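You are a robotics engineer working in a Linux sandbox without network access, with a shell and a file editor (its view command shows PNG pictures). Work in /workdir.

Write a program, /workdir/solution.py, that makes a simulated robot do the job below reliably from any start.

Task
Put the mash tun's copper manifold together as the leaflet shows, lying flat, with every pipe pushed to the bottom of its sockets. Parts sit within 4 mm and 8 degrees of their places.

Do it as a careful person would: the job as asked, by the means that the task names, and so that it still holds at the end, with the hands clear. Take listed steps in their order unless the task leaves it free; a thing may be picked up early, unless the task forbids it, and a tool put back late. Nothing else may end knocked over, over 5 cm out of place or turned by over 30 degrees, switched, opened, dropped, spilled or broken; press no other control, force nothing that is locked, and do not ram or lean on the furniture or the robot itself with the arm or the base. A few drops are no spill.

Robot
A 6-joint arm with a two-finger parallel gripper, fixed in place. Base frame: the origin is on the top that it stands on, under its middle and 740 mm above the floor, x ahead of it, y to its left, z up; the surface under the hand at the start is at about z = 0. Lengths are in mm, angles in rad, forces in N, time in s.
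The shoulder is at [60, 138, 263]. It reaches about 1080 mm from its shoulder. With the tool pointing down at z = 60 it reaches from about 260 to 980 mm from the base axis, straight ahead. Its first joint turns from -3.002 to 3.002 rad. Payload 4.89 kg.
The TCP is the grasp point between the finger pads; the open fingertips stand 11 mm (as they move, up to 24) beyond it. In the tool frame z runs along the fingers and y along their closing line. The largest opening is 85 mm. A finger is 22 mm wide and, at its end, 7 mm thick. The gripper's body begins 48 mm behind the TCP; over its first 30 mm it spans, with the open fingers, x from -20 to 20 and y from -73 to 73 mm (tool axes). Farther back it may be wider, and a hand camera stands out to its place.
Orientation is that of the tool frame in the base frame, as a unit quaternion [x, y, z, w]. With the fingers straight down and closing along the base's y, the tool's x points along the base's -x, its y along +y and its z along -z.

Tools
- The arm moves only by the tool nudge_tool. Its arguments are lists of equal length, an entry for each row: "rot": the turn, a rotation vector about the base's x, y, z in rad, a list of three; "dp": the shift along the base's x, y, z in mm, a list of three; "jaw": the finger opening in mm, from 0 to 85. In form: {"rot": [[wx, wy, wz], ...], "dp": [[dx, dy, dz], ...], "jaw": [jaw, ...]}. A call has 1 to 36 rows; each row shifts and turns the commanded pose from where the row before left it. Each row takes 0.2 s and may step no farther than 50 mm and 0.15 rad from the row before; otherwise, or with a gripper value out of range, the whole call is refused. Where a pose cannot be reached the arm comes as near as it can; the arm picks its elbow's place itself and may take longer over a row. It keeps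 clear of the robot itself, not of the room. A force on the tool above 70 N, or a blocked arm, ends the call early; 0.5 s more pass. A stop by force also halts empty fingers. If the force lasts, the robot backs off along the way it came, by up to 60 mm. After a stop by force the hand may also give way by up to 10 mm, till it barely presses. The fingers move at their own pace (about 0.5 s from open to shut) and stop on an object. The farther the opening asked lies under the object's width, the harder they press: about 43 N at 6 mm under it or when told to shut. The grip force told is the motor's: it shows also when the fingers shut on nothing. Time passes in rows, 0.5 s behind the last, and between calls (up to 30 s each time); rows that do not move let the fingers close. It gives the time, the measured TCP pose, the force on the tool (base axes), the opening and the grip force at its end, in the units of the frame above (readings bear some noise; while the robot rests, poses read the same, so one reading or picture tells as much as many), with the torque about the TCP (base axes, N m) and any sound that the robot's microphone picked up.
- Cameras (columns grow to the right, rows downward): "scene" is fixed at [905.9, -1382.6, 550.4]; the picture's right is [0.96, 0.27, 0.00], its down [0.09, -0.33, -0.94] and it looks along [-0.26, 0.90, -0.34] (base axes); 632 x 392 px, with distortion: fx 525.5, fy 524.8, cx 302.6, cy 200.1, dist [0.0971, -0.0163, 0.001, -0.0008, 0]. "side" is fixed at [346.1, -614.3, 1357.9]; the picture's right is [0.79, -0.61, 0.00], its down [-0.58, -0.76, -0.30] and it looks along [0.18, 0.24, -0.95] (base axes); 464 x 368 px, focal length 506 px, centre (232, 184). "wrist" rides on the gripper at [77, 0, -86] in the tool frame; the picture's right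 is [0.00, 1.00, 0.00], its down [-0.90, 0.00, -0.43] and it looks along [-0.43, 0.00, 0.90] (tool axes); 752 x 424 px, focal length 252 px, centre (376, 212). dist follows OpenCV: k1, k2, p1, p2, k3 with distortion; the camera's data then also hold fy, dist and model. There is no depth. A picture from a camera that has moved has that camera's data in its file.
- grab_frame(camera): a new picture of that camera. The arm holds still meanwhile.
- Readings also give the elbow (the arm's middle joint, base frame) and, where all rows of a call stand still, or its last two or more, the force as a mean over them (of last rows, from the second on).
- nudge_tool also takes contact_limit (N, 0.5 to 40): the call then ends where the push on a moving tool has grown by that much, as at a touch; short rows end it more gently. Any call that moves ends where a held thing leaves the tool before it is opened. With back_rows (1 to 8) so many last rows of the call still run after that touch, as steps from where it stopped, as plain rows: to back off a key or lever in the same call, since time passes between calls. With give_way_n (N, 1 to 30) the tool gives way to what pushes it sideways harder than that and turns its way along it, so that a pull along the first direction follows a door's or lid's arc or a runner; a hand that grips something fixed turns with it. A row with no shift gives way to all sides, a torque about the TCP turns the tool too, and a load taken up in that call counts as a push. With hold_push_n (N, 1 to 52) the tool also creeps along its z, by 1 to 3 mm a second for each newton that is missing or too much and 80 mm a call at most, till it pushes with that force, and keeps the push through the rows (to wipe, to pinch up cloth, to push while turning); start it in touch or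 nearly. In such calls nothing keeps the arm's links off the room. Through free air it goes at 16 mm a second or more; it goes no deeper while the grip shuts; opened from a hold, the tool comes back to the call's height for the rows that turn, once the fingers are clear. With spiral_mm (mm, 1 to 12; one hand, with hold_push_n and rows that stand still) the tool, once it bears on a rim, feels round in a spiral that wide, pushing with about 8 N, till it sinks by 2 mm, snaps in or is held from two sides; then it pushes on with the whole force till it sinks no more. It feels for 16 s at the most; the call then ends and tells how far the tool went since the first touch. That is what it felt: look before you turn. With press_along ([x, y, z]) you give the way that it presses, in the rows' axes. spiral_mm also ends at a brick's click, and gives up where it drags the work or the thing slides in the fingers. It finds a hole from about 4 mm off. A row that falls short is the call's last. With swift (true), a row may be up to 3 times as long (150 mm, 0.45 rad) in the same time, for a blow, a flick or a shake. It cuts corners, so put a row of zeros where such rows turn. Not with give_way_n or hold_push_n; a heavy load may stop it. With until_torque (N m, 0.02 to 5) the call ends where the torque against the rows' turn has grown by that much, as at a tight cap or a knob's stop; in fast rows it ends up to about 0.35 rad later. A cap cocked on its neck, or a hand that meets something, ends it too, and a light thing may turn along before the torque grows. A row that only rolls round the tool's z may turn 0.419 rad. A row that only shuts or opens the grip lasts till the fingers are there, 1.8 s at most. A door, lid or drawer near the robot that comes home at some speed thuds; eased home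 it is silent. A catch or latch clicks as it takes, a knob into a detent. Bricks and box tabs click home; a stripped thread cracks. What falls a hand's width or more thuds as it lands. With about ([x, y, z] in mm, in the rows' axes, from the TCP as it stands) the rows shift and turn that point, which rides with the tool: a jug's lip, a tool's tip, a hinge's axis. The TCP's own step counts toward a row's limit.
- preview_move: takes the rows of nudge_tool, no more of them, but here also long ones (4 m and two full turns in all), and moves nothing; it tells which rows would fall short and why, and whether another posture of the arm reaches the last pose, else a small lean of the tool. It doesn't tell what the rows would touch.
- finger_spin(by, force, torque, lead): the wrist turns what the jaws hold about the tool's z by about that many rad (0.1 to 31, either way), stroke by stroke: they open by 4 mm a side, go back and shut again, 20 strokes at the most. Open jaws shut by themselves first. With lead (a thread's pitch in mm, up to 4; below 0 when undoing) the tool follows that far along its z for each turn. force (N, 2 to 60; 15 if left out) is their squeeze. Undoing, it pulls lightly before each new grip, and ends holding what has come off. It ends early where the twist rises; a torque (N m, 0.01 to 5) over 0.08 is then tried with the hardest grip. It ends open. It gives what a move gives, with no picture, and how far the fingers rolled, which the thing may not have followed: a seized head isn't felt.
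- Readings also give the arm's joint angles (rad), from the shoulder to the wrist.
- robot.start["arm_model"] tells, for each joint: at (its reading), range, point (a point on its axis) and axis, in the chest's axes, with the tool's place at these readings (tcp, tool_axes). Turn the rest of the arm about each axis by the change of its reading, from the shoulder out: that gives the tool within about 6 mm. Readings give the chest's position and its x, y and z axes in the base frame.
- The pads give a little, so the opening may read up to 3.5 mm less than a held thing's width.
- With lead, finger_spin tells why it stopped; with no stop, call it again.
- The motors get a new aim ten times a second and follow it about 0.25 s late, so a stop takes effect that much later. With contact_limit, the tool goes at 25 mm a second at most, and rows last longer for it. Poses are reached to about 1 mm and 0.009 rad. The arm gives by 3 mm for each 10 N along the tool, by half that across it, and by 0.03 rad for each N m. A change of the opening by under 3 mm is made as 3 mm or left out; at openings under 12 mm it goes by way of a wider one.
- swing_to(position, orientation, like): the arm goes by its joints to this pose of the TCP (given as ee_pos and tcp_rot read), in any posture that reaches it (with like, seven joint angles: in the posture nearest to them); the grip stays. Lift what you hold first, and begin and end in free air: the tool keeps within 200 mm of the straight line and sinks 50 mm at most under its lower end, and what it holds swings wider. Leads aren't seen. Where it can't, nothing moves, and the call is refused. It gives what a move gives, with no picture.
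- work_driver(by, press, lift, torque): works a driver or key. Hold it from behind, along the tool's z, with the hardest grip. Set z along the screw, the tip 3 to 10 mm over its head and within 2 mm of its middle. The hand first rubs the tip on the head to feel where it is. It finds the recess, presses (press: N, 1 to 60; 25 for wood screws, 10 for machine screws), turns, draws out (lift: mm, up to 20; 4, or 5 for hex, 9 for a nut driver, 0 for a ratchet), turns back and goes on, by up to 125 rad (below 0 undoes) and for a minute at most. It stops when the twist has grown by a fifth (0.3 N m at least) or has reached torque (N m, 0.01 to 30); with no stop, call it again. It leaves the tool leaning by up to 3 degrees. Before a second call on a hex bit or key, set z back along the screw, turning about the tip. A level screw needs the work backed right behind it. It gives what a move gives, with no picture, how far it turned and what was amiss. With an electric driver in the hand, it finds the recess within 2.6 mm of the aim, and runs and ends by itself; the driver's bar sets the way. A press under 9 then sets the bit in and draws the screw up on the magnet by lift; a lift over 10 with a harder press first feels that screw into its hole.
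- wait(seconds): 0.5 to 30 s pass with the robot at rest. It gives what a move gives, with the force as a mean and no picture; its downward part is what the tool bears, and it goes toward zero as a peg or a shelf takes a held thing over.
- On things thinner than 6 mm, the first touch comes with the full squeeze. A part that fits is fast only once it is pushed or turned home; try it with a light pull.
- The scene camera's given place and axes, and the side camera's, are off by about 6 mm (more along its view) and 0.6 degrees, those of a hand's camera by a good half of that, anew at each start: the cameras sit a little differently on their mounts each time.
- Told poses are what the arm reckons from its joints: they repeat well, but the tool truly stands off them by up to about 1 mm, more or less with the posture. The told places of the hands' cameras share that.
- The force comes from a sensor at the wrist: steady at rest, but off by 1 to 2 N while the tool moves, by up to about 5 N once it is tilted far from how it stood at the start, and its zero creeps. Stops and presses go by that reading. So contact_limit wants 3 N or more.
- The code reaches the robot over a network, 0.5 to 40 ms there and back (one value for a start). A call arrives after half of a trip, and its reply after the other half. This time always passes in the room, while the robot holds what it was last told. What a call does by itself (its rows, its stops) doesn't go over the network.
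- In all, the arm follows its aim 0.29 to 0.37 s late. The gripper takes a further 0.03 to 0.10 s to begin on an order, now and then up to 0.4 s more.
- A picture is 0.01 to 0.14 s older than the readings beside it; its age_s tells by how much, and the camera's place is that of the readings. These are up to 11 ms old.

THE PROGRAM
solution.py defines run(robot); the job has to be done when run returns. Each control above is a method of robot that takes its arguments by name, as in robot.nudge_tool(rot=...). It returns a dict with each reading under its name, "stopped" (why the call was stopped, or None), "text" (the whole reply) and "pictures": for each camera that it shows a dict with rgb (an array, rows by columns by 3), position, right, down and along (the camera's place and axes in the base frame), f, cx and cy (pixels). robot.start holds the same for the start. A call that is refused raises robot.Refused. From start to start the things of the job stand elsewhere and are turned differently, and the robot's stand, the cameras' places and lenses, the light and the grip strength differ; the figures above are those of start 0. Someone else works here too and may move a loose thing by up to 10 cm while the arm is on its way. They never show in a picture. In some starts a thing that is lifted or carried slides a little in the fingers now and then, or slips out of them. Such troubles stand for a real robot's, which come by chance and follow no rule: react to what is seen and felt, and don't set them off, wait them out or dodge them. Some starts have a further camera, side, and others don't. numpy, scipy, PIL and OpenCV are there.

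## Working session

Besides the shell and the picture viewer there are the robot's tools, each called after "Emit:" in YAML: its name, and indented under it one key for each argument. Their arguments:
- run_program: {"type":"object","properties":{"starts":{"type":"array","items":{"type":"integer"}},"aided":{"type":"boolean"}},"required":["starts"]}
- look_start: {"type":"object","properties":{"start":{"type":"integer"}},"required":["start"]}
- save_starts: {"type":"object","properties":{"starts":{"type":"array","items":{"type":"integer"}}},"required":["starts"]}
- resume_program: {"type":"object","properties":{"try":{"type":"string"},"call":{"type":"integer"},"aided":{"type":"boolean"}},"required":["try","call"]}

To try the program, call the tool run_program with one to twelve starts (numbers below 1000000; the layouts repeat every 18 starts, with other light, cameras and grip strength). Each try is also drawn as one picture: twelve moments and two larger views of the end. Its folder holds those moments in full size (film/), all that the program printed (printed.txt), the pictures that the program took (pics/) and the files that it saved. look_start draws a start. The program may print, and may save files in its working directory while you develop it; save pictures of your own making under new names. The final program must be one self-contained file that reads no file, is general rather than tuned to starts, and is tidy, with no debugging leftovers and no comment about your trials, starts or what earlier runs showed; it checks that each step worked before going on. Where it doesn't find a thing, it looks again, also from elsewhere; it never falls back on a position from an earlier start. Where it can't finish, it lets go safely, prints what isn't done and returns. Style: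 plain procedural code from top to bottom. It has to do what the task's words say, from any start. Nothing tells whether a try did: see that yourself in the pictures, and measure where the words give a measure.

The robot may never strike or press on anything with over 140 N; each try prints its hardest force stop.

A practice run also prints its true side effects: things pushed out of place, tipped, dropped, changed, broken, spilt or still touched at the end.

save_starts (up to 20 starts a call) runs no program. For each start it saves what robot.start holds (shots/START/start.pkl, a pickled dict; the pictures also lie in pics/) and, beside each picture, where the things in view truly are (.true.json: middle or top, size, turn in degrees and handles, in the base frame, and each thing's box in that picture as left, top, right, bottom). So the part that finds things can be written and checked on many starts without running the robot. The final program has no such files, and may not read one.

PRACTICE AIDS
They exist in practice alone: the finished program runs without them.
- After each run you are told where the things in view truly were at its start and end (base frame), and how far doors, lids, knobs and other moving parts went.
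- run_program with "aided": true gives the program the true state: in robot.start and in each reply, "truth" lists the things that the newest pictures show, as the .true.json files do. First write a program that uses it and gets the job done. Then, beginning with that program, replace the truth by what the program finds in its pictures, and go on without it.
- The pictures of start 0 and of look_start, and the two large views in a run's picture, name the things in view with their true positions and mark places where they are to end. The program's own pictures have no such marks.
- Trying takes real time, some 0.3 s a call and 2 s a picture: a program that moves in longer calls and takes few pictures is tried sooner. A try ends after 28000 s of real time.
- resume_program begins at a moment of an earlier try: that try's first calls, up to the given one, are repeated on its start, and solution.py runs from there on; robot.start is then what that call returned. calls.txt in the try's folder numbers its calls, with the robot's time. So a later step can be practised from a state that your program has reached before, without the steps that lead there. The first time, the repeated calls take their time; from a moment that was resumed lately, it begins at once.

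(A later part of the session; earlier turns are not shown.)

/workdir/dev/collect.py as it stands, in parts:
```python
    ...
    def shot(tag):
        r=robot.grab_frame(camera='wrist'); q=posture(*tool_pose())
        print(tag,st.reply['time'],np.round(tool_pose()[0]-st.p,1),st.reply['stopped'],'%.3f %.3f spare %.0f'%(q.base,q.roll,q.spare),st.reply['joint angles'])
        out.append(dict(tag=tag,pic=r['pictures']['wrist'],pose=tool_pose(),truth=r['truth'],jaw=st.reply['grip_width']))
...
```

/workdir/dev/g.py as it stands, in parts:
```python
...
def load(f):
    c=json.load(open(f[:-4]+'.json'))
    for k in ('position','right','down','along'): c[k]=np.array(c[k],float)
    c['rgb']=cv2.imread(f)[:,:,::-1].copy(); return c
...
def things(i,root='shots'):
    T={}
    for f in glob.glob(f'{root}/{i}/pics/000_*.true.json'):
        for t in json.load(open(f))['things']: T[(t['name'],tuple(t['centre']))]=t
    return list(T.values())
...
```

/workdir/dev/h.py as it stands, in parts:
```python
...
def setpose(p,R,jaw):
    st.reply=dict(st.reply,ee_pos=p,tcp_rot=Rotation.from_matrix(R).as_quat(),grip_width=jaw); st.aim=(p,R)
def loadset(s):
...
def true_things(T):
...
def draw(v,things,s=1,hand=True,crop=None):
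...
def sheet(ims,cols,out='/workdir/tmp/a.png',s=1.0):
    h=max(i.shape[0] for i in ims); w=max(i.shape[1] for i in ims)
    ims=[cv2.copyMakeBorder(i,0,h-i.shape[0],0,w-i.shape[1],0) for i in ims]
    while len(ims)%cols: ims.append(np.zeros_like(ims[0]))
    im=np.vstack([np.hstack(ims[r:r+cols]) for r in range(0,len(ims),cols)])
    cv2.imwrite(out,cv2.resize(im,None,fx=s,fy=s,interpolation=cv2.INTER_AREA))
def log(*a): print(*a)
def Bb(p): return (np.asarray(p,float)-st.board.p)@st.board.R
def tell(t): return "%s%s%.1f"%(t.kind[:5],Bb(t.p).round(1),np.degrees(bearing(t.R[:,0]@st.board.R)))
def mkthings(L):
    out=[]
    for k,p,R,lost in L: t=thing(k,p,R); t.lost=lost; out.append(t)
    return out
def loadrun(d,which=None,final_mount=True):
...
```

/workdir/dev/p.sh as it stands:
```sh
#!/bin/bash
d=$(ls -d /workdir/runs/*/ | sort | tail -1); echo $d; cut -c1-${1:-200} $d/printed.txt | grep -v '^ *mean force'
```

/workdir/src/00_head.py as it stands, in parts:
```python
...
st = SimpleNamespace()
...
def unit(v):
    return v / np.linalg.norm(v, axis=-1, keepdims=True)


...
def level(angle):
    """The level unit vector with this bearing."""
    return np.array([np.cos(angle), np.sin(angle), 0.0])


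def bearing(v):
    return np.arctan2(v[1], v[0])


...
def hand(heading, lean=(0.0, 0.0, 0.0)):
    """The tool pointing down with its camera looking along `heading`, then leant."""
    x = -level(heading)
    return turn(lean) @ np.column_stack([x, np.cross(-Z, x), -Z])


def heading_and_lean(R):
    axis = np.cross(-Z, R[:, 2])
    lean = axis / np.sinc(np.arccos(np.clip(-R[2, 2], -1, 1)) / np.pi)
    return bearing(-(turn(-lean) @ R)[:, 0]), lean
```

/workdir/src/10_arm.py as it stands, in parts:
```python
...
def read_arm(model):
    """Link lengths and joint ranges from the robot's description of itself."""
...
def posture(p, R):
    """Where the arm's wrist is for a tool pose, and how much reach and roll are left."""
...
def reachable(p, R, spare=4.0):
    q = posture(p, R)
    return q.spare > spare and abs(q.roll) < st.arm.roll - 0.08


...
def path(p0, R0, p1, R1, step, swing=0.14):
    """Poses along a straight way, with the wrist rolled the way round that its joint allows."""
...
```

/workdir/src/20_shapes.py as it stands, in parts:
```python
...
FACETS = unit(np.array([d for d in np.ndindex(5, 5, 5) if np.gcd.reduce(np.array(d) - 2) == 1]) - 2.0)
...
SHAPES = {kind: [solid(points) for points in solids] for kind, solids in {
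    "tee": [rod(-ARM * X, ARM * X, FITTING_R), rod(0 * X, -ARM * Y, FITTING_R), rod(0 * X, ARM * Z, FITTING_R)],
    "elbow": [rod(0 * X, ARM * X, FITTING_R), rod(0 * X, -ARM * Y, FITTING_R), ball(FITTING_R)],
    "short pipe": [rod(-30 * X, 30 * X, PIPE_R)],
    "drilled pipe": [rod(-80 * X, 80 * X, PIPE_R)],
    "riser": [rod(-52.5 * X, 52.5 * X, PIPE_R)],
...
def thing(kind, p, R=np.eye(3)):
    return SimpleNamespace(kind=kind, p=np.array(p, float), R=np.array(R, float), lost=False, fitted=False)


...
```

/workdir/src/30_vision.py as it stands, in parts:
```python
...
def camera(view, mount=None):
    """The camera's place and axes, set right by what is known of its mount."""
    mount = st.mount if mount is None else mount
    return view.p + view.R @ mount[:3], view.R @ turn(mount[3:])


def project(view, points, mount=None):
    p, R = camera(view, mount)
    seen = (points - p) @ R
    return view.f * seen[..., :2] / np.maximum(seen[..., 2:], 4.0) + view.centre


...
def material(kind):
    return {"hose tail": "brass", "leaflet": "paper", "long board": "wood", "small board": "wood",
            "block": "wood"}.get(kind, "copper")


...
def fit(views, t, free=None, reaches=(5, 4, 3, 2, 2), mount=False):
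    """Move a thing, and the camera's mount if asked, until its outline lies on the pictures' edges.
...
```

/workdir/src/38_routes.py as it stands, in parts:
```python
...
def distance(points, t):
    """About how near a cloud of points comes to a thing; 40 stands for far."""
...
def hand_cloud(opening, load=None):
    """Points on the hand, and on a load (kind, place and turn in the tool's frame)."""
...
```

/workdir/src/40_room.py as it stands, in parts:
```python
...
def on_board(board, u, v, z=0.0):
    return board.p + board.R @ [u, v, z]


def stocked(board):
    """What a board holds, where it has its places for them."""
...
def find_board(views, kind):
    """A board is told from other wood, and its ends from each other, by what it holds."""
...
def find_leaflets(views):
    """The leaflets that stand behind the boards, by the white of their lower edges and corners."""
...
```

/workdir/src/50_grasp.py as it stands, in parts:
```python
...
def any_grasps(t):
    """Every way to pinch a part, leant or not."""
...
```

```bash
cd /workdir; dev/p.sh 230 | tr -s ' ' | grep -v ' hold ' | cut -c1-190 | head -70
```

```text
/workdir/runs/016_start8/
 21.4 survey [ 3.8 -1.2 1. ] [-0. -0.5 -0.3] leafl[232.8 122.2 0. ]-1.1 leafl[820.1 123.1 0. ]-0.4 leafl[-515.2 117.2 0. ]1.6 tee[152.9 -79.5 13. ]-121.8 elbow[269.7 19.6 13. ]26.1 elbow[252
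 27.5 see tee[152.3 -79. 13. ]-121.5 0.86/0.95 true[153.1 -79.9 13.5] y-121 t0 lean 0 cost 0.1
 32.1 missed 17.10 None
 36.0 see tee[152.3 -79. 13. ]-121.5 0.09/-0.22 true[188.2 -41.5 13.5] y-114 t0 lean 0 cost 0.0
 39.9 found again tee[188. -40.9 13. ]-113.6 true[188.2 -41.5 13.5] y-114 t0
 42.3 see tee[187.8 -41.4 13. ]-114.0 0.86/0.95 true[188.2 -41.5 13.5] y-114 t0 lean 0 cost 0.0
 56.4 STOP stopped in row 1: the force on the tool chang
 59.0 tee tee[ 93.1 -38.3 13. ]89.6 0.76/0.93 true[ 93.5 -38.7 13.5] y90 t0
 61.8 see short[405.2 13. 17. ]-0.1 0.86/0.93 true[405.4 12.7 17. ] y90 t90 lean 0 cost -2.0
 78.3 base tee[ 93.5 -38.3 13. ]89.5 0.62/0.91 true[ 93.5 -38.7 13.5] y90 t0
 80.1 lined [ 0.3 -19.1 -0.2]
 81.1 push gap 13.02 lat [ 0.5 -0. -0.2] F [ 0.6 -0.4 0.3] tee[ 93.8 -37.3 13. ]90.4 0.64/0.94 true[ 94.2 -38. 13.5] y90 t0 true[ 93.4 -92.4 13. ] y179 t90
 82.5 push gap 0.35 lat [-0.3 0.4 -0.2] F [-0.6 -0.1 0. ] tee[ 93.4 -35.1 13. ]90.0 0.70/0.92 true[ 93.5 -35.9 13.5] y90 t0 true[ 92.8 -77.6 13. ] y179 t90
 89.6 see short[405. 62.9 17. ]-0.1 0.96/0.94 true[405.4 62.2 17. ] y90 t90 lean 0 cost -1.8
106.0 base tee[ 92.4 -35.7 13. ]89.8 0.80/0.96 true[ 93.5 -35.9 13.5] y90 t0
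107.9 lined [ 0.9 19.6 -0.1]
108.9 push gap 12.77 lat [ 0. -0.1 -0.3] F [0.3 0.3 0.2] tee[ 92.4 -36.6 13. ]89.9 0.81/0.96 true[ 92.8 -36.6 13.5] y90 t0 true[93.5 17.9 13. ] y-1 t90
110.2 push gap 0.60 lat [ 0.1 0.4 -0.2] F [ 0.4 0.4 -0.3] tee[ 92.1 -38.4 13. ]89.9 0.79/0.83 true[ 93.5 -38.7 13.5] y90 t0 true[92.8 3. 13. ] y-0 t90
115.9 see elbow[252. -52.5 13. ]-76.0 0.96/0.96 true[252.6 -52.7 13. ] y-77 t0 lean 0 cost -3.3
133.9 base short[ 93.3 -80.7 11.8]-90.2 0.97/0.93 true[ 93.5 -81.1 12. ] y144 t92
135.8 lined [ 0.9 -19.1 1.1]
136.8 push gap 12.58 lat [-0.1 0.1 1.2] F [ 0.1 -1.6 3.2] tee[ 94. -37.8 13. ]89.1 0.83/0.67 true[ 93.5 -38.7 13.5] y90 t0 true[ 92.5 -135.4 13. ] y89 t1
138.1 push gap -0.27 lat [0.6 0.6 1. ] F [-0. -2. 3.7] tee[ 94.2 -35.6 13. ]89.6 0.79/0.78 true[ 93.5 -35.9 13.5] y90 t0 true[ 93.4 -120.7 13. ] y90 t1
148.7 see elbow[269. 18. 13.]26.4 0.92/0.88 true[268.8 17.2 13. ] y27 t0 lean 0 cost -1.9
161.7 base short[92.6 6.5 11.8]89.9 0.92/0.90 true[93.5 6.6 12. ] y-77 t92
163.6 lined [ 0. 20.4 1.3]
164.6 push gap 13.90 lat [0. 0.2 1.2] F [-0.2 1.2 3.1] tee[ 93. -37.3 13. ]91.1 0.72/0.48 true[ 93.5 -35.9 13.5] y90 t0 true[93.6 60.3 13. ] y-0 t0
173.3 base short[92.2 6.5 11.8]89.8 0.93/0.97 true[92.8 5.9 12. ] y-54 t92
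175.1 lined [-0.4 20.4 1.5]
176.1 push gap 12.65 lat [-0.7 0.8 1.3] F [-0.1 2.4 5.3] tee[ 92.9 -37.1 13. ]91.2 0.73/0.56 true[ 93.5 -35.9 13.5] y90 t0 true[92.7 60.9 13. ] y1 t0
177.5 push gap -1.34 lat [-0.4 1. 1.2] F [0.2 3.7 5.5] tee[ 92.9 -37.5 13. ]91.3 0.75/0.82 true[ 93.5 -37.4 13.5] y91 t0 true[92.7 46.7 13. ] y1 t0
185.9 see drill[49.8 0.5 17. ]90.0 0.99/0.97 true[49. 0.2 17. ] y-0 t90 lean 0 cost 5.6
202.1 base tee[ 92.6 -36.7 13. ]90.5 0.74/0.89 true[ 93.5 -37.4 13.5] y91 t0
203.9 lined [19.5 -0.3 -0.8]
204.9 push gap 12.72 lat [ 0.8 -0.3 -0.1] F [ 0.4 0.3 -0.8] tee[ 92.7 -36.6 13. ]90.2 0.80/0.78 true[ 93.5 -37.3 13.5] y90 t0 true[197.4 -36.6 13. ] y90 t90
206.3 push gap 0.11 lat [ 0.5 -0.8 -0.2] F [ 0.3 -0.4 -0.7] tee[ 89.4 -36.9 13. ]89.8 0.81/0.65 true[ 89.9 -38. 13.5] y90 t0 true[181.9 -38. 13. ] y90 t90
213.6 see drill[-0.7 0.7 17. ]89.9 0.99/0.97 true[-0.5 0.3 17. ] y-0 t90 lean 0 cost -1.8
229.1 base elbow[ 92.8 -121.1 13. ]92.2 0.86/0.93 true[ 92.4 -122.6 13. ] y93 t0
231.0 lined [19.7 0.6 0.6]
231.9 push gap 12.26 lat [-0.3 -0.2 0.4] F [ 0.2 -0.2 -0.9] elbow[ 92.2 -121.6 13. ]93.4 0.79/0.94 true[ 92.4 -122.6 13. ] y93 t0 true[ 196.7 -119.4 13. ] y-88 t90
233.3 push gap 0.36 lat [-0.3 -0.2 0.1] F [ 0.8 -0. -0.8] elbow[ 88.5 -121.2 13. ]90.2 0.76/0.80 true[ 89. -122. 13.] y89 t0 true[ 181.1 -122.2 13. ] y-90 t90
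240.7 see drill[-50.5 0.4 17. ]90.0 0.99/0.96 true[-50. 0.3 17. ] y-0 t90 lean 0 cost -1.8
256.5 base elbow[91.4 47.3 13. ]-0.0 0.77/0.92 true[92.3 46.3 13. ] y-1 t0
258.3 lined [18.9 -0.1 -0.1]
259.3 push gap 12.08 lat [-0.3 -0.2 -0.2] F [ 0.4 0.2 -0.9] elbow[91.1 47.4 13. ]-1.8 0.81/0.92 true[92.3 46.3 13. ] y-1 t0 true[194.7 45.4 13. ] y-90 t90
260.7 push gap 0.55 lat [-0.2 -0.1 0.3] F [ 1. 1. -0.8] elbow[87.1 46.7 13. ]0.9 0.89/0.76 true[87.2 45.5 13. ] y-0 t0 true[179.1 45.4 13. ] y-90 t90
266.8 see stop [ 49.5 -120.9 19. ]90.2 0.90/0.94 true[ 49.6 -122.1 19. ] y1 t90 lean 0 cost 0.7
279.7 STOP stopped in row 1: the force on the tool chang
286.5 see stop [ 204.8 -236.9 13. ]-123.5 0.90/0.90 true[ 205.1 -236.8 14. ] y147 t90 lean 0 cost -2.6
Traceback (most recent call last):
 File "solution.py", line 1230, in run
 _run(_Traced(robot))
 ~~~~^^^^^^^^^^^^^^^^
 File "solution.py", line 1171, in run
 push_on(spare("stop end"), prongs[side], U)
 ~~~~~~~^^^^^^^^^^^^^^^^^^^^^^^^^^^^^^^^^^^^
 File "solution.py", line 1038, in push_on
 raise Trouble(f"the {base.kind} is not where it was")
<run_path>.Trouble: the drilled pipe is not where it was
```

```bash
cd /workdir && cat > tmp/v1.py <<'E'
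exec(open('/workdir/dev/h.py').read())
run_=sys.argv[1]; idx=[int(a) for a in sys.argv[2].split(',')]
D=pickle.load(open(f'/workdir/runs/{run_}/log.pkl','rb')); n=len(D['shots']); idx=[i%n for i in idx]
views,D=loadrun(run_,which=idx)
ims=[]
for v in views:
    st.things=mkthings(v.shot['things'])
    ims.append(draw(v,[t for t in st.things if t.kind!='leaflet' and not t.lost and np.linalg.norm(t.p-v.p)<450],s=1))
sheet(ims,min(2,len(ims)),s=float(sys.argv[3]) if len(sys.argv)>3 else 1.0); print(n,[v.shot['time'] for v in views])
E
python3 tmp/v1.py 016_start8 -1 1.5
```

```text
55 [302.0]
```

View /workdir/tmp/a.png

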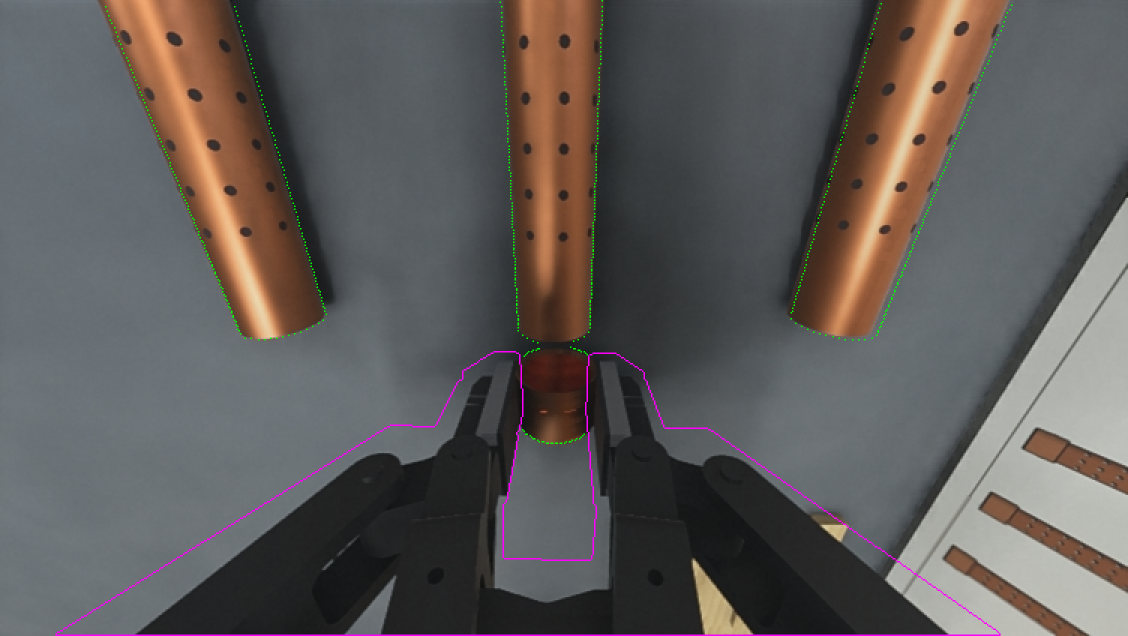

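```bash
cd /workdir && ls tmp/*.png | head -40; ls pics | head; cat > tmp/v2.py <<'E'
exec(open('/workdir/dev/h.py').read())
# rectify the leaflet from the survey views
views,D=loadrun('016_start8',which=list(range(0,55)))
L=[t for t in st.things if t.kind=='leaflet'][0]
rise=unit(np.array([0,133.,266])); s=3
uu,vv=np.meshgrid(np.arange(-215,215,1/s),np.arange(302,-5,-1/s))
P=L.p+(uu[...,None]*X+vv[...,None]*rise)@L.R.T
best=[]
for k,v in enumerate(views):
    px=project(v,P[::30,::30]); ok=(px[...,0]>0)&(px[...,0]<752)&(px[...,1]>0)&(px[...,1]<424)
    area=cv2.contourArea(cv2.convexHull(px[ok].astype(np.float32))) if ok.sum()>3 else 0
    best.append((area*ok.mean(),k))
ims=[]
for _,k in sorted(best)[::-1][:2]:
    px=project(views[k],P).astype(np.float32)
    ims.append(cv2.remap(views[k].rgb[:,:,::-1].copy(),px[...,0],px[...,1],cv2.INTER_CUBIC)); print(k)
sheet(ims,2,s=0.7)
E
python3 tmp/v2.py
```

```text
tmp/a.png
tmp/b.png
tmp/scene0.png
tmp/scene1.png
tmp/side0.png
tmp/side1.png
5
0
```

View /workdir/tmp/a.png

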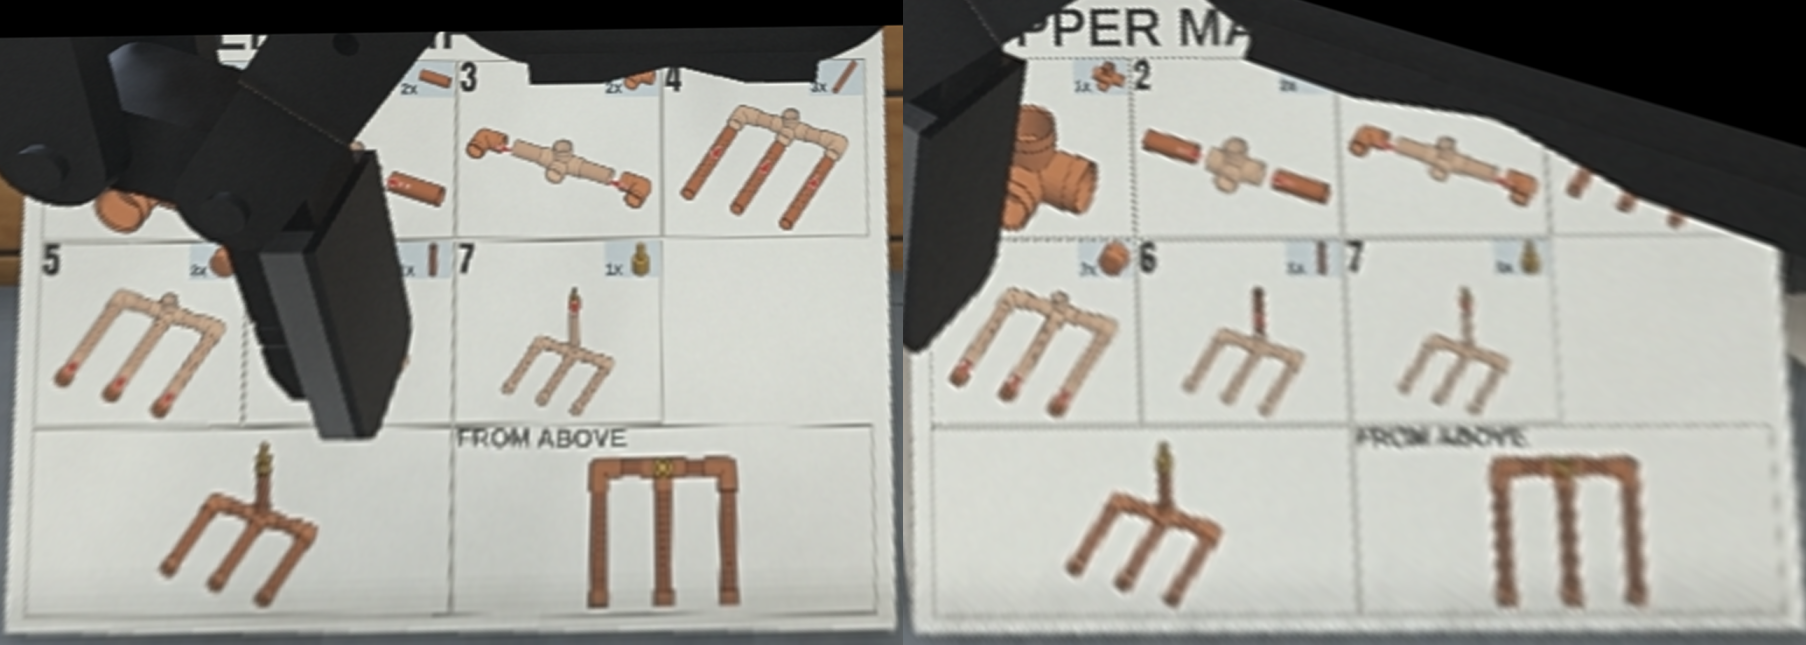

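```bash
cd /workdir && cat > tmp/v3.py <<'E'
exec(open('/workdir/dev/h.py').read())
def unwrap(v,t):
    a=t.R[:,0]; side=unit(np.cross(Z,a)); up=np.cross(a,side)
    xx,th=np.meshgrid(np.arange(-80,80,0.5),np.radians(np.arange(-180,180,2.)))
    n=np.cos(th)[...,None]*up+np.sin(th)[...,None]*side
    P=t.p+xx[...,None]*a+11*n
    vis=(unit(camera(v)[0]-P)*n).sum(-1)>0.15
    px=project(v,P).astype(np.float32)
    im=cv2.remap(v.rgb[:,:,::-1].copy(),px[...,0],px[...,1],cv2.INTER_CUBIC)*vis[...,None]
    for d in (-90,0,90): im[(d+180)//2,:12]=(0,255,0)
    return im.astype(np.uint8)
ims=[]
for run_,ks in (('016_start8',[3,6,54]),('012_start3',[3]),('012_start14',[3])):
    views,D=loadrun(run_,which=ks)
    for v in views:
        if v.shot['n']>6: st.things=mkthings(v.shot['things'])
        else: st.things=[st.board]+stocked(st.board)
        if v.shot['n']==6: continue
        for t in st.things:
            if t.kind=='drilled pipe':
                fit([v],t,reaches=(5,3,2)); ims.append(unwrap(v,t))
sheet(ims,3,s=1.2)
E
python3 tmp/v3.py
```

```text
(no output)
```

View /workdir/tmp/a.png

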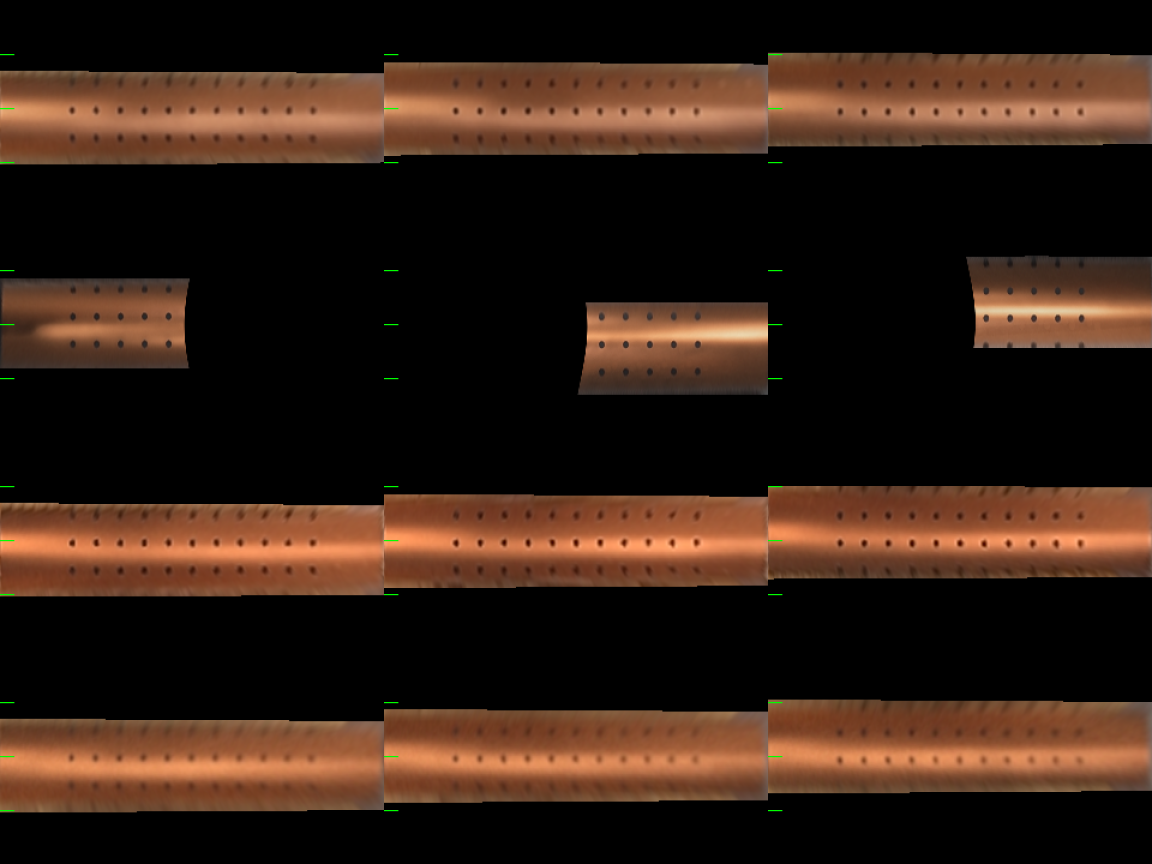

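```bash
cd /workdir && cat > dev/lay.py <<'E'
# builds a world (st.things) for each of the 18 layouts from earlier surveys, cached
import os
def layout(s):
    f=f'/workdir/tmp/lay{s}.pkl'
    if not os.path.exists(f):
        if s in (1,4,9,11,13,16):
            views,T=loadset(s); b=find_board(views[:1],'long board'); st.board=b; st.things=[b]+stocked(b); st.held=None
            use=[v for v in views if v.tag!='close']; fit(use,b,reaches=(14,10,6,4,3,2,2),mount=True); st.things=[b]+stocked(b); st.things+=find_leaflets(use)
            b2=find_board(use,'small board'); st.things+=[b2,thing('block',on_board(b2,51,24),b2.R)]+stocked(b2)+[t for t in true_things(T) if t.kind in('tee','elbow','hose tail')]
        else: loadrun(f'012_start{s}',which=[])
        pickle.dump(({k:v for k,v in st.reply.items() if k!='pictures'},[(t.kind,t.p,t.R,t.lost) for t in st.things]),open(f,'wb'))
    st.reply,L=pickle.load(open(f,'rb')); read_arm(st.reply['arm_model']); st.things=mkthings(L); st.board=st.things[0]; st.held=None; st.mount=np.zeros(6); st.lens=np.array([77,0,-86.])
    setpose(on_board(st.board,250,-100,200),hand(0),50); st.jaw=50
def true_of(t): return ''
def plan_view(s,size=1.0):
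    im=np.full((int(620*size),int(900*size),3),90,np.uint8)
    def px(P): b=(P-st.board.p)@st.board.R; return np.stack([(b[...,0]+150)*size,(300-b[...,1])*size],-1)
    for t in sorted(st.things,key=lambda t:material(t.kind) in('copper','brass')):
        col={'copper':(60,110,200),'brass':(40,200,220),'wood':(130,190,210),'paper':(230,230,230)}[material(t.kind)]
        if t.kind=='block': col=(90,140,160)
        for sh in SHAPES[t.kind]: cv2.fillConvexPoly(im,cv2.convexHull(px(t.p+sh.points@t.R.T).astype(np.int32)),col)
    for r in (1000,1100): cv2.polylines(im,[px(np.array([r*level(a) for a in np.linspace(-1,1,60)])).astype(np.int32)],False,(0,255,0))
    cv2.putText(im,str(s),(5,25),0,0.9,(255,255,255),2); return im
E
cat > tmp/t8.py <<'E'
exec(open('/workdir/dev/h.py').read()); exec(open('/workdir/dev/lay.py').read())
ims=[]
for s in range(18): layout(s); ims.append(plan_view(s,0.42))
sheet(ims,4)
print(vars(st.arm))
E
python3 tmp/t8.py
```

```text
{'shoulder': array([ 60.2,   0.1, 263. ]), 'upper': np.float64(424.9792376904722), 'fore': np.float64(391.9760219006697), 'tool': np.float64(242.03003), 'aside': np.float64(133.95453), 'wrist_side': np.float64(126.98982999999998), 'wrist': np.float64(99.99056889260517), 'bend': [0.03491, 2.86234], 'roll': 3.05433}
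```

View /workdir/tmp/a.png

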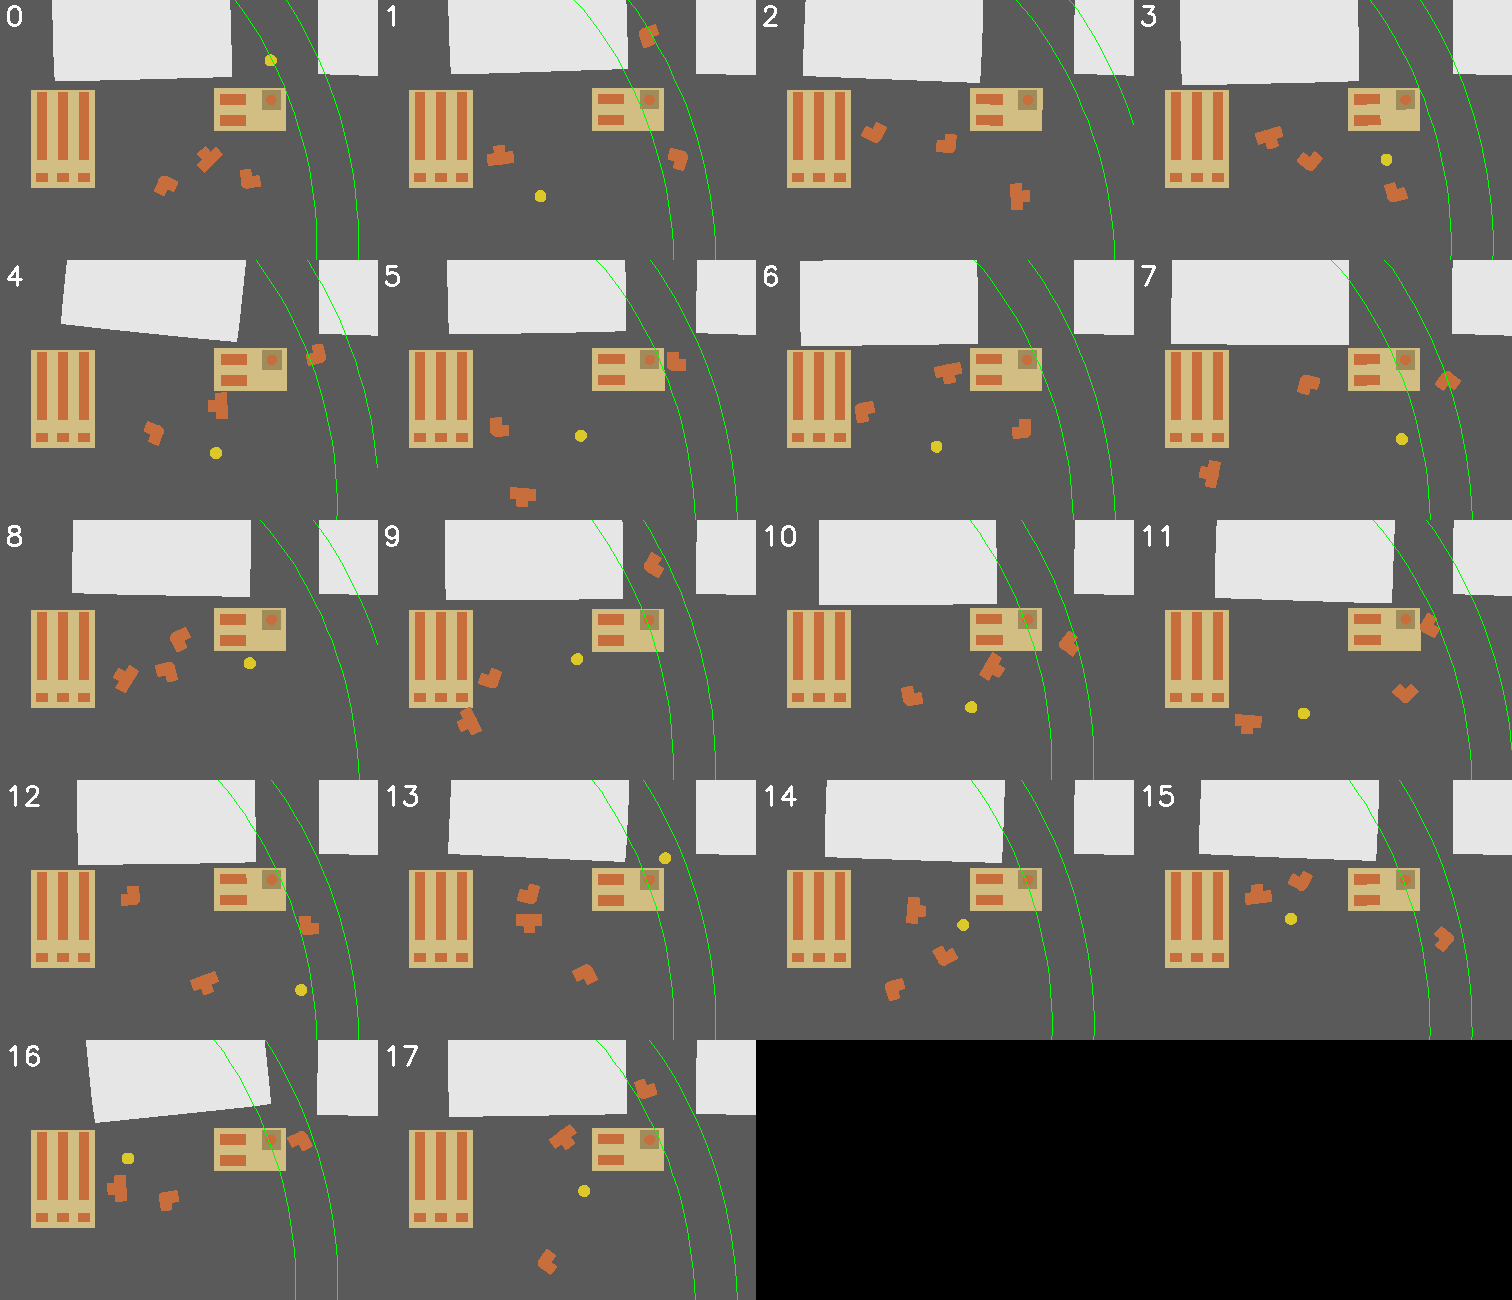

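```bash
cd /workdir && cat > tmp/t9.py <<'E'
exec(open('/workdir/dev/h.py').read()); exec(open('/workdir/dev/lay.py').read())
def limits(t,g,play=7):
    cloud=hand_cloud(g.width+play); out={'floor':(g.p+hand_cloud(g.width)@g.R.T)[:,2].min()}
    for back in (0,10,22,40,70):
        q=g.p-back*g.R[:,2]; P=q+cloud@g.R.T
        for s in st.things:
            d=distance(P,s)
            k='self' if s is t else s.kind
            out[k]=min(out.get(k,99),d)
            if s.kind=='leaflet': out['arm-leaf']=min(out.get('arm-leaf',99),distance((posture(q,g.R).joints[:,None]+55*FACETS[::4]).reshape(-1,3),s))
    return {k:round(float(v),1) for k,v in out.items() if v<14}
for s in (1,9,17,5,16,4):
    layout(s)
    t=max([t for t in st.things if t.kind=='elbow'],key=lambda t:np.linalg.norm(t.p))
    G=[g for g in any_grasps(t) if reachable(g.p,g.R,3)]
    print(s,tell(t),'r %.0f'%np.linalg.norm(t.p),len(G))
    L=[(limits(t,g),g) for g in G]
    key=lambda x:min(v-(8 if 'leaf' in k else 0) for k,v in x[0].items() if k not in('riser',))
    for l,g in sorted(L,key=key)[::-1][:4]:
        h,le=heading_and_lean(g.R)
        print('    w%d lean %.0f dir %.0f head %.0f spare %.0f'%(g.width,np.degrees(np.linalg.norm(le)),np.degrees(bearing(g.R[:,2]))+45,np.degrees(h)+45,posture(g.p,g.R).spare),l)
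E
python3 tmp/t9.py
```

```text
1 elbow[485.6 219.5  13. ]19.0 r 1087 49
    w26 lean 39 dir 46 head 193 spare 3 {'floor': -3.5, 'leaflet': -26.4, 'self': -5.9}
    w26 lean 39 dir 46 head 193 spare 5 {'floor': -2.0, 'leaflet': -26.6, 'self': -6.0}
    w26 lean 39 dir 46 head 13 spare 5 {'floor': -2.0, 'leaflet': -29.0, 'self': -6.0}
    w26 lean 39 dir 46 head 13 spare 3 {'floor': -3.5, 'leaflet': -30.5, 'self': -5.9}
9 elbow[497.3 189.4  13. ]58.9 r 1059 192
    w26 lean 25 dir 21 head 146 spare 6 {'floor': -4.7, 'leaflet': -10.0, 'self': 2.4}
    w26 lean 25 dir 21 head 146 spare 9 {'floor': 0.8, 'leaflet': -10.4, 'self': 2.5}
    w26 lean 25 dir 21 head 146 spare 8 {'floor': -1.1, 'leaflet': -10.8, 'self': 2.2}
    w26 lean 25 dir 21 head 146 spare 7 {'floor': -2.9, 'leaflet': -10.8, 'self': 2.7}
17 elbow[481.6 174.   13. ]107.2 r 1017 300
    w26 lean 25 dir 69 head 15 spare 20 {'floor': 0.8, 'leaflet': 9.7, 'riser': -3.7, 'self': 2.5}
    w26 lean 25 dir 69 head 15 spare 19 {'floor': -1.1, 'leaflet': 10.0, 'riser': -3.3, 'self': 2.2}
    w26 lean 25 dir 69 head 15 spare 18 {'floor': -2.9, 'leaflet': 10.3, 'riser': -3.1, 'self': 2.7}
    w26 lean 25 dir 69 head 15 spare 18 {'floor': -4.7, 'leaflet': 9.7, 'riser': -3.4, 'self': 2.4}
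5 elbow[552.4  50.3  13. ]88.3 r 1025 342
    w43 lean 40 dir -2 head 178 spare 74 {'floor': 3.6, 'small board': 11.6, 'riser': -8.2, 'block': 10.8, 'self': 3.5}
    w43 lean 34 dir -2 head 178 spare 63 {'floor': 4.4, 'small board': 12.4, 'riser': -8.6, 'self': 3.5}
    w43 lean 28 dir -2 head 178 spare 50 {'floor': 5.2, 'small board': 13.2, 'riser': -7.6, 'self': 3.5}
    w43 lean 22 dir -2 head 178 spare 33 {'floor': 6.1, 'small board': 13.6, 'riser': -8.4, 'self': 3.5}
16 elbow[567.9  69.1  13. ]-63.1 r 1075 224
    w43 lean 34 dir 27 head 27 spare 31 {'floor': 4.4, 'small board': 11.9, 'block': 13.6, 'short pipe': 9.8, 'riser': -8.3, 'self': 3.5}
    w43 lean 28 dir 27 head 27 spare 15 {'floor': 5.2, 'small board': 13.0, 'riser': -9.3, 'self': 3.5}
    w43 lean 40 dir 27 head 207 spare 43 {'floor': 3.6, 'small board': 10.9, 'block': 10.6, 'riser': -7.9, 'self': 3.5}
    w43 lean 34 dir 27 head 207 spare 31 {'floor': 4.4, 'small board': 11.9, 'block': 13.6, 'riser': -8.3, 'self': 3.5}
4 elbow[611.9  68.   13. ]-169.2 r 1023 284
    w26 lean 40 dir 11 head 11 spare 120 {'floor': 3.6, 'short pipe': 8.7, 'riser': -8.3, 'self': 3.5}
    w43 lean 40 dir 11 head 11 spare 94 {'floor': 3.6, 'block': 3.5, 'riser': -4.9, 'self': 3.5}
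    w43 lean 34 dir 11 head 11 spare 82 {'floor': 4.4, 'riser': -5.0, 'self': 3.5}
    w43 lean 28 dir 11 head 11 spare 67 {'floor': 5.2, 'riser': -3.8, 'self': 3.5}
```

```bash
cd /workdir && cat > tmp/t10.py <<'E'
exec(open('/workdir/dev/h.py').read()); exec(open('/workdir/dev/lay.py').read())
for s in (1,9):
    layout(s)
    t=max([t for t in st.things if t.kind=='elbow'],key=lambda t:np.linalg.norm(t.p))
    L=[x for x in st.things if x.kind=='leaflet']; print(s,tell(t),[tell(x) for x in L],'base',Bb(np.zeros(3)))
    print('lean\\dir',*['%11d'%d for d in range(40,121,10)])
    for lean in range(25,76,5):
        row=[]
        for d in range(40,121,10):
            z=np.sin(np.radians(lean))*level(np.radians(d-45))-np.cos(np.radians(lean))*Z
            y=unit(np.cross(Z,z)); best=(-99,0,0)
            for sg in (1,-1):
                R=np.column_stack([np.cross(sg*y,z),sg*y,z])
                p=t.p+t.R@np.array([6,-6,0])+3*Z-20*z
                q=posture(p,R)
                if abs(q.roll)>2.97: continue
                c=min(min(distance(p-b*z+hand_cloud(50)@R.T,x) for x in L) for b in (0,20,40,70))
                c=min(c,min(distance((q.joints[:,None]+55*FACETS[::4]).reshape(-1,3),x) for x in L))
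                if c>best[0]: best=(c,q.spare,q.joints[:,2].min())
            row.append('%3.0f/%3.0f/%3.0f'%best)
        print('%7d '%lean,*row)
E
python3 tmp/t10.py
```

```text
1 elbow[485.6 219.5  13. ]19.0 ['leafl[234.6 131.1   0. ]1.9', 'leafl[818.  123.4   0. ]-0.4', 'leafl[-514.5  123.1    0. ]-0.5'] base [-445.31 -341.86    0.  ]
lean\dir          40          50          60          70          80          90         100         110         120
     25  -39/ -8/213 -32/-12/216 -26/-20/221 -24/-30/226 -18/-43/233 -11/-58/240  -7/-76/248  -3/-95/253   6/-115/253
     30  -43/  7/195 -35/  2/199 -27/ -6/204 -20/-18/210 -16/-33/219 -10/-51/228  -6/-71/238   2/-94/243   8/-118/243
     35  -43/ 20/176 -35/ 15/180 -28/  5/185 -22/ -7/193 -14/-24/202 -11/-44/214  -3/-68/226   4/-93/231  10/-121/231
     40  -43/ 30/155 -34/ 25/159 -30/ 15/165 -21/  1/174 -15/-17/185  -8/-39/198  -1/-65/212   5/-94/217   7/-125/217
     45  -45/ 38/133 -36/ 32/137 -29/ 21/143 -21/  7/153 -15/-12/165  -6/-35/181   0/-63/198   7/-95/201   4/-130/201
     50  -47/ 43/110 -36/ 36/114 -29/ 25/120 -20/ 10/130 -13/ -8/144  -6/-32/162   1/-61/182   8/-96/184   2/-135/184
     55  -48/ 45/ 86 -37/ 38/ 90 -30/ 26/ 96 -21/ 11/106 -14/ -8/121  -6/-31/141   1/-61/166   9/-99/166  -0/-142/166
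     60  -47/ 43/ 62 -37/ 36/ 65 -31/ 23/ 71 -20/  8/ 80 -14/-10/ 96  -6/-31/119   2/-61/147  10/-102/147  -2/-149/147
     65  -47/ 39/ 37 -37/ 31/ 40 -31/ 17/ 44 -20/  1/ 53 -14/-15/ 68  -6/-34/ 95   2/-63/127  12/-107/127  -4/-158/127
     70  -48/ 32/ 13 -38/ 22/ 14 -32/  8/ 18 -21/ -9/ 25 -14/-25/ 39  -6/-39/ 68   3/-65/106  12/-113/106  -5/-170/106
     75  -48/ 22/-12 -37/ 11/-11 -33/ -6/ -9 -20/-25/ -4 -14/-41/  7  -6/-48/ 38   3/-67/ 84  10/-123/ 84  -7/-184/ 84
9 elbow[497.3 189.4  13. ]58.9 ['leafl[222.2 111.8   0. ]0.4', 'leafl[819.  123.1   0. ]-0.4', 'leafl[-514.9  125.7    0. ]-1.2'] base [-446.37 -291.33    0.  ]
lean\dir          40          50          60          70          80          90         100         110         120
     25  -25/ 14/214 -19/  8/218 -16/ -0/223  -8/-12/229  -1/-26/236   2/-42/244  11/-60/252  18/-80/253  12/-100/253
     30  -29/ 29/197 -23/ 23/201 -13/ 13/206  -8/ -0/214  -3/-16/222   6/-36/232  12/-57/242  18/-80/243   9/-104/243
     35  -28/ 41/177 -26/ 35/182 -16/ 24/188  -7/  9/197  -1/ -9/207   7/-30/219  16/-55/231  18/-81/231   6/-109/231
     40  -31/ 52/157 -26/ 44/161 -17/ 33/169  -8/ 17/178   0/ -2/190   8/-26/204  19/-53/217  17/-83/217   3/-115/217
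     45  -35/ 59/135 -25/ 51/140 -19/ 39/147  -8/ 23/158   0/  3/172  11/-22/188  20/-52/201  17/-86/201   2/-121/201
     50  -38/ 64/112 -27/ 55/116 -19/ 43/124  -8/ 26/136   1/  6/151  12/-20/171  20/-52/184  16/-89/184   2/-129/184
     55  -41/ 65/ 88 -27/ 56/ 92 -19/ 43/100  -8/ 27/112   2/  7/129  12/-19/152  21/-53/166  15/-93/166   2/-137/166
     60  -43/ 64/ 63 -28/ 54/ 67 -21/ 40/ 74  -7/ 24/ 86   2/  6/105  12/-19/132  23/-54/147  14/-98/147   0/-146/147
     65  -40/ 59/ 38 -30/ 48/ 42 -22/ 34/ 48  -7/ 18/ 59   2/  1/ 79  12/-20/110  25/-56/127  14/-105/127  -2/-157/127
     70  -41/ 51/ 13 -31/ 39/ 16 -24/ 23/ 20 -10/  7/ 30   1/ -7/ 49  12/-23/ 87  25/-60/106  13/-114/106  -4/-170/106
     75  -41/ 40/-12 -31/ 27/-10 -23/  9/ -7 -12/ -9/ -0   1/-21/ 17  12/-28/ 62  25/-65/ 84  10/-127/ 84  -7/-185/ 84
```

Emit:
look_start:
  start: 1

```text
time: 0.0
ee_pos: [351.1, -369.3, 305.5]
tcp_rot: [-0.001, 1.0, 0.0, 0.0]
contact_force: [0.0, 0.0, 0.0]
torque: [0.0, 0.0, 0.0]
grip_width: 85.2
finger_force: 0.0
joint angles: [-1.192, -0.037, 0.0, 1.972, 1.937, 1.571, -1.194]
elbow: [61.1, 17.1, 687.9]
chest position: [0.0, -0.2, 263.1]
chest axes: [[1.0, 0.0002, 0.0], [-0.0002, 1.0, 0.0], [0.0, 0.0, 1.0]]
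pictures: runs/017_start1/pics/000_scene.png, runs/017_start1/pics/000_wrist.png, runs/017_start1/pics/000_side.png
```

```bash
cd /workdir && python3 - <<'E'
import cv2,glob,numpy as np
a=cv2.imread('runs/017_start1/pics/000_scene.png'); b=cv2.imread('runs/017_start1/pics/000_side.png')
a=cv2.resize(a,None,fx=1.5,fy=1.5,interpolation=cv2.INTER_CUBIC); b=cv2.resize(b,None,fx=588/368,fy=588/368,interpolation=cv2.INTER_CUBIC)
cv2.imwrite('tmp/a.png',np.hstack([a,b[:588]]))
E
ls runs/011_start1/pics | head -40
```

```text
000_scene.json
000_scene.png
000_side.json
000_side.png
000_wrist.json
000_wrist.png
002_wrist.json
002_wrist.png
004_wrist.json
004_wrist.png
007_wrist.json
007_wrist.png
009_wrist.json
009_wrist.png
012_wrist.json
012_wrist.png
014_wrist.json
014_wrist.png
016_wrist.json
016_wrist.png
019_wrist.json
019_wrist.png
021_wrist.json
021_wrist.png
023_wrist.json
023_wrist.png
026_wrist.json
026_wrist.png
```

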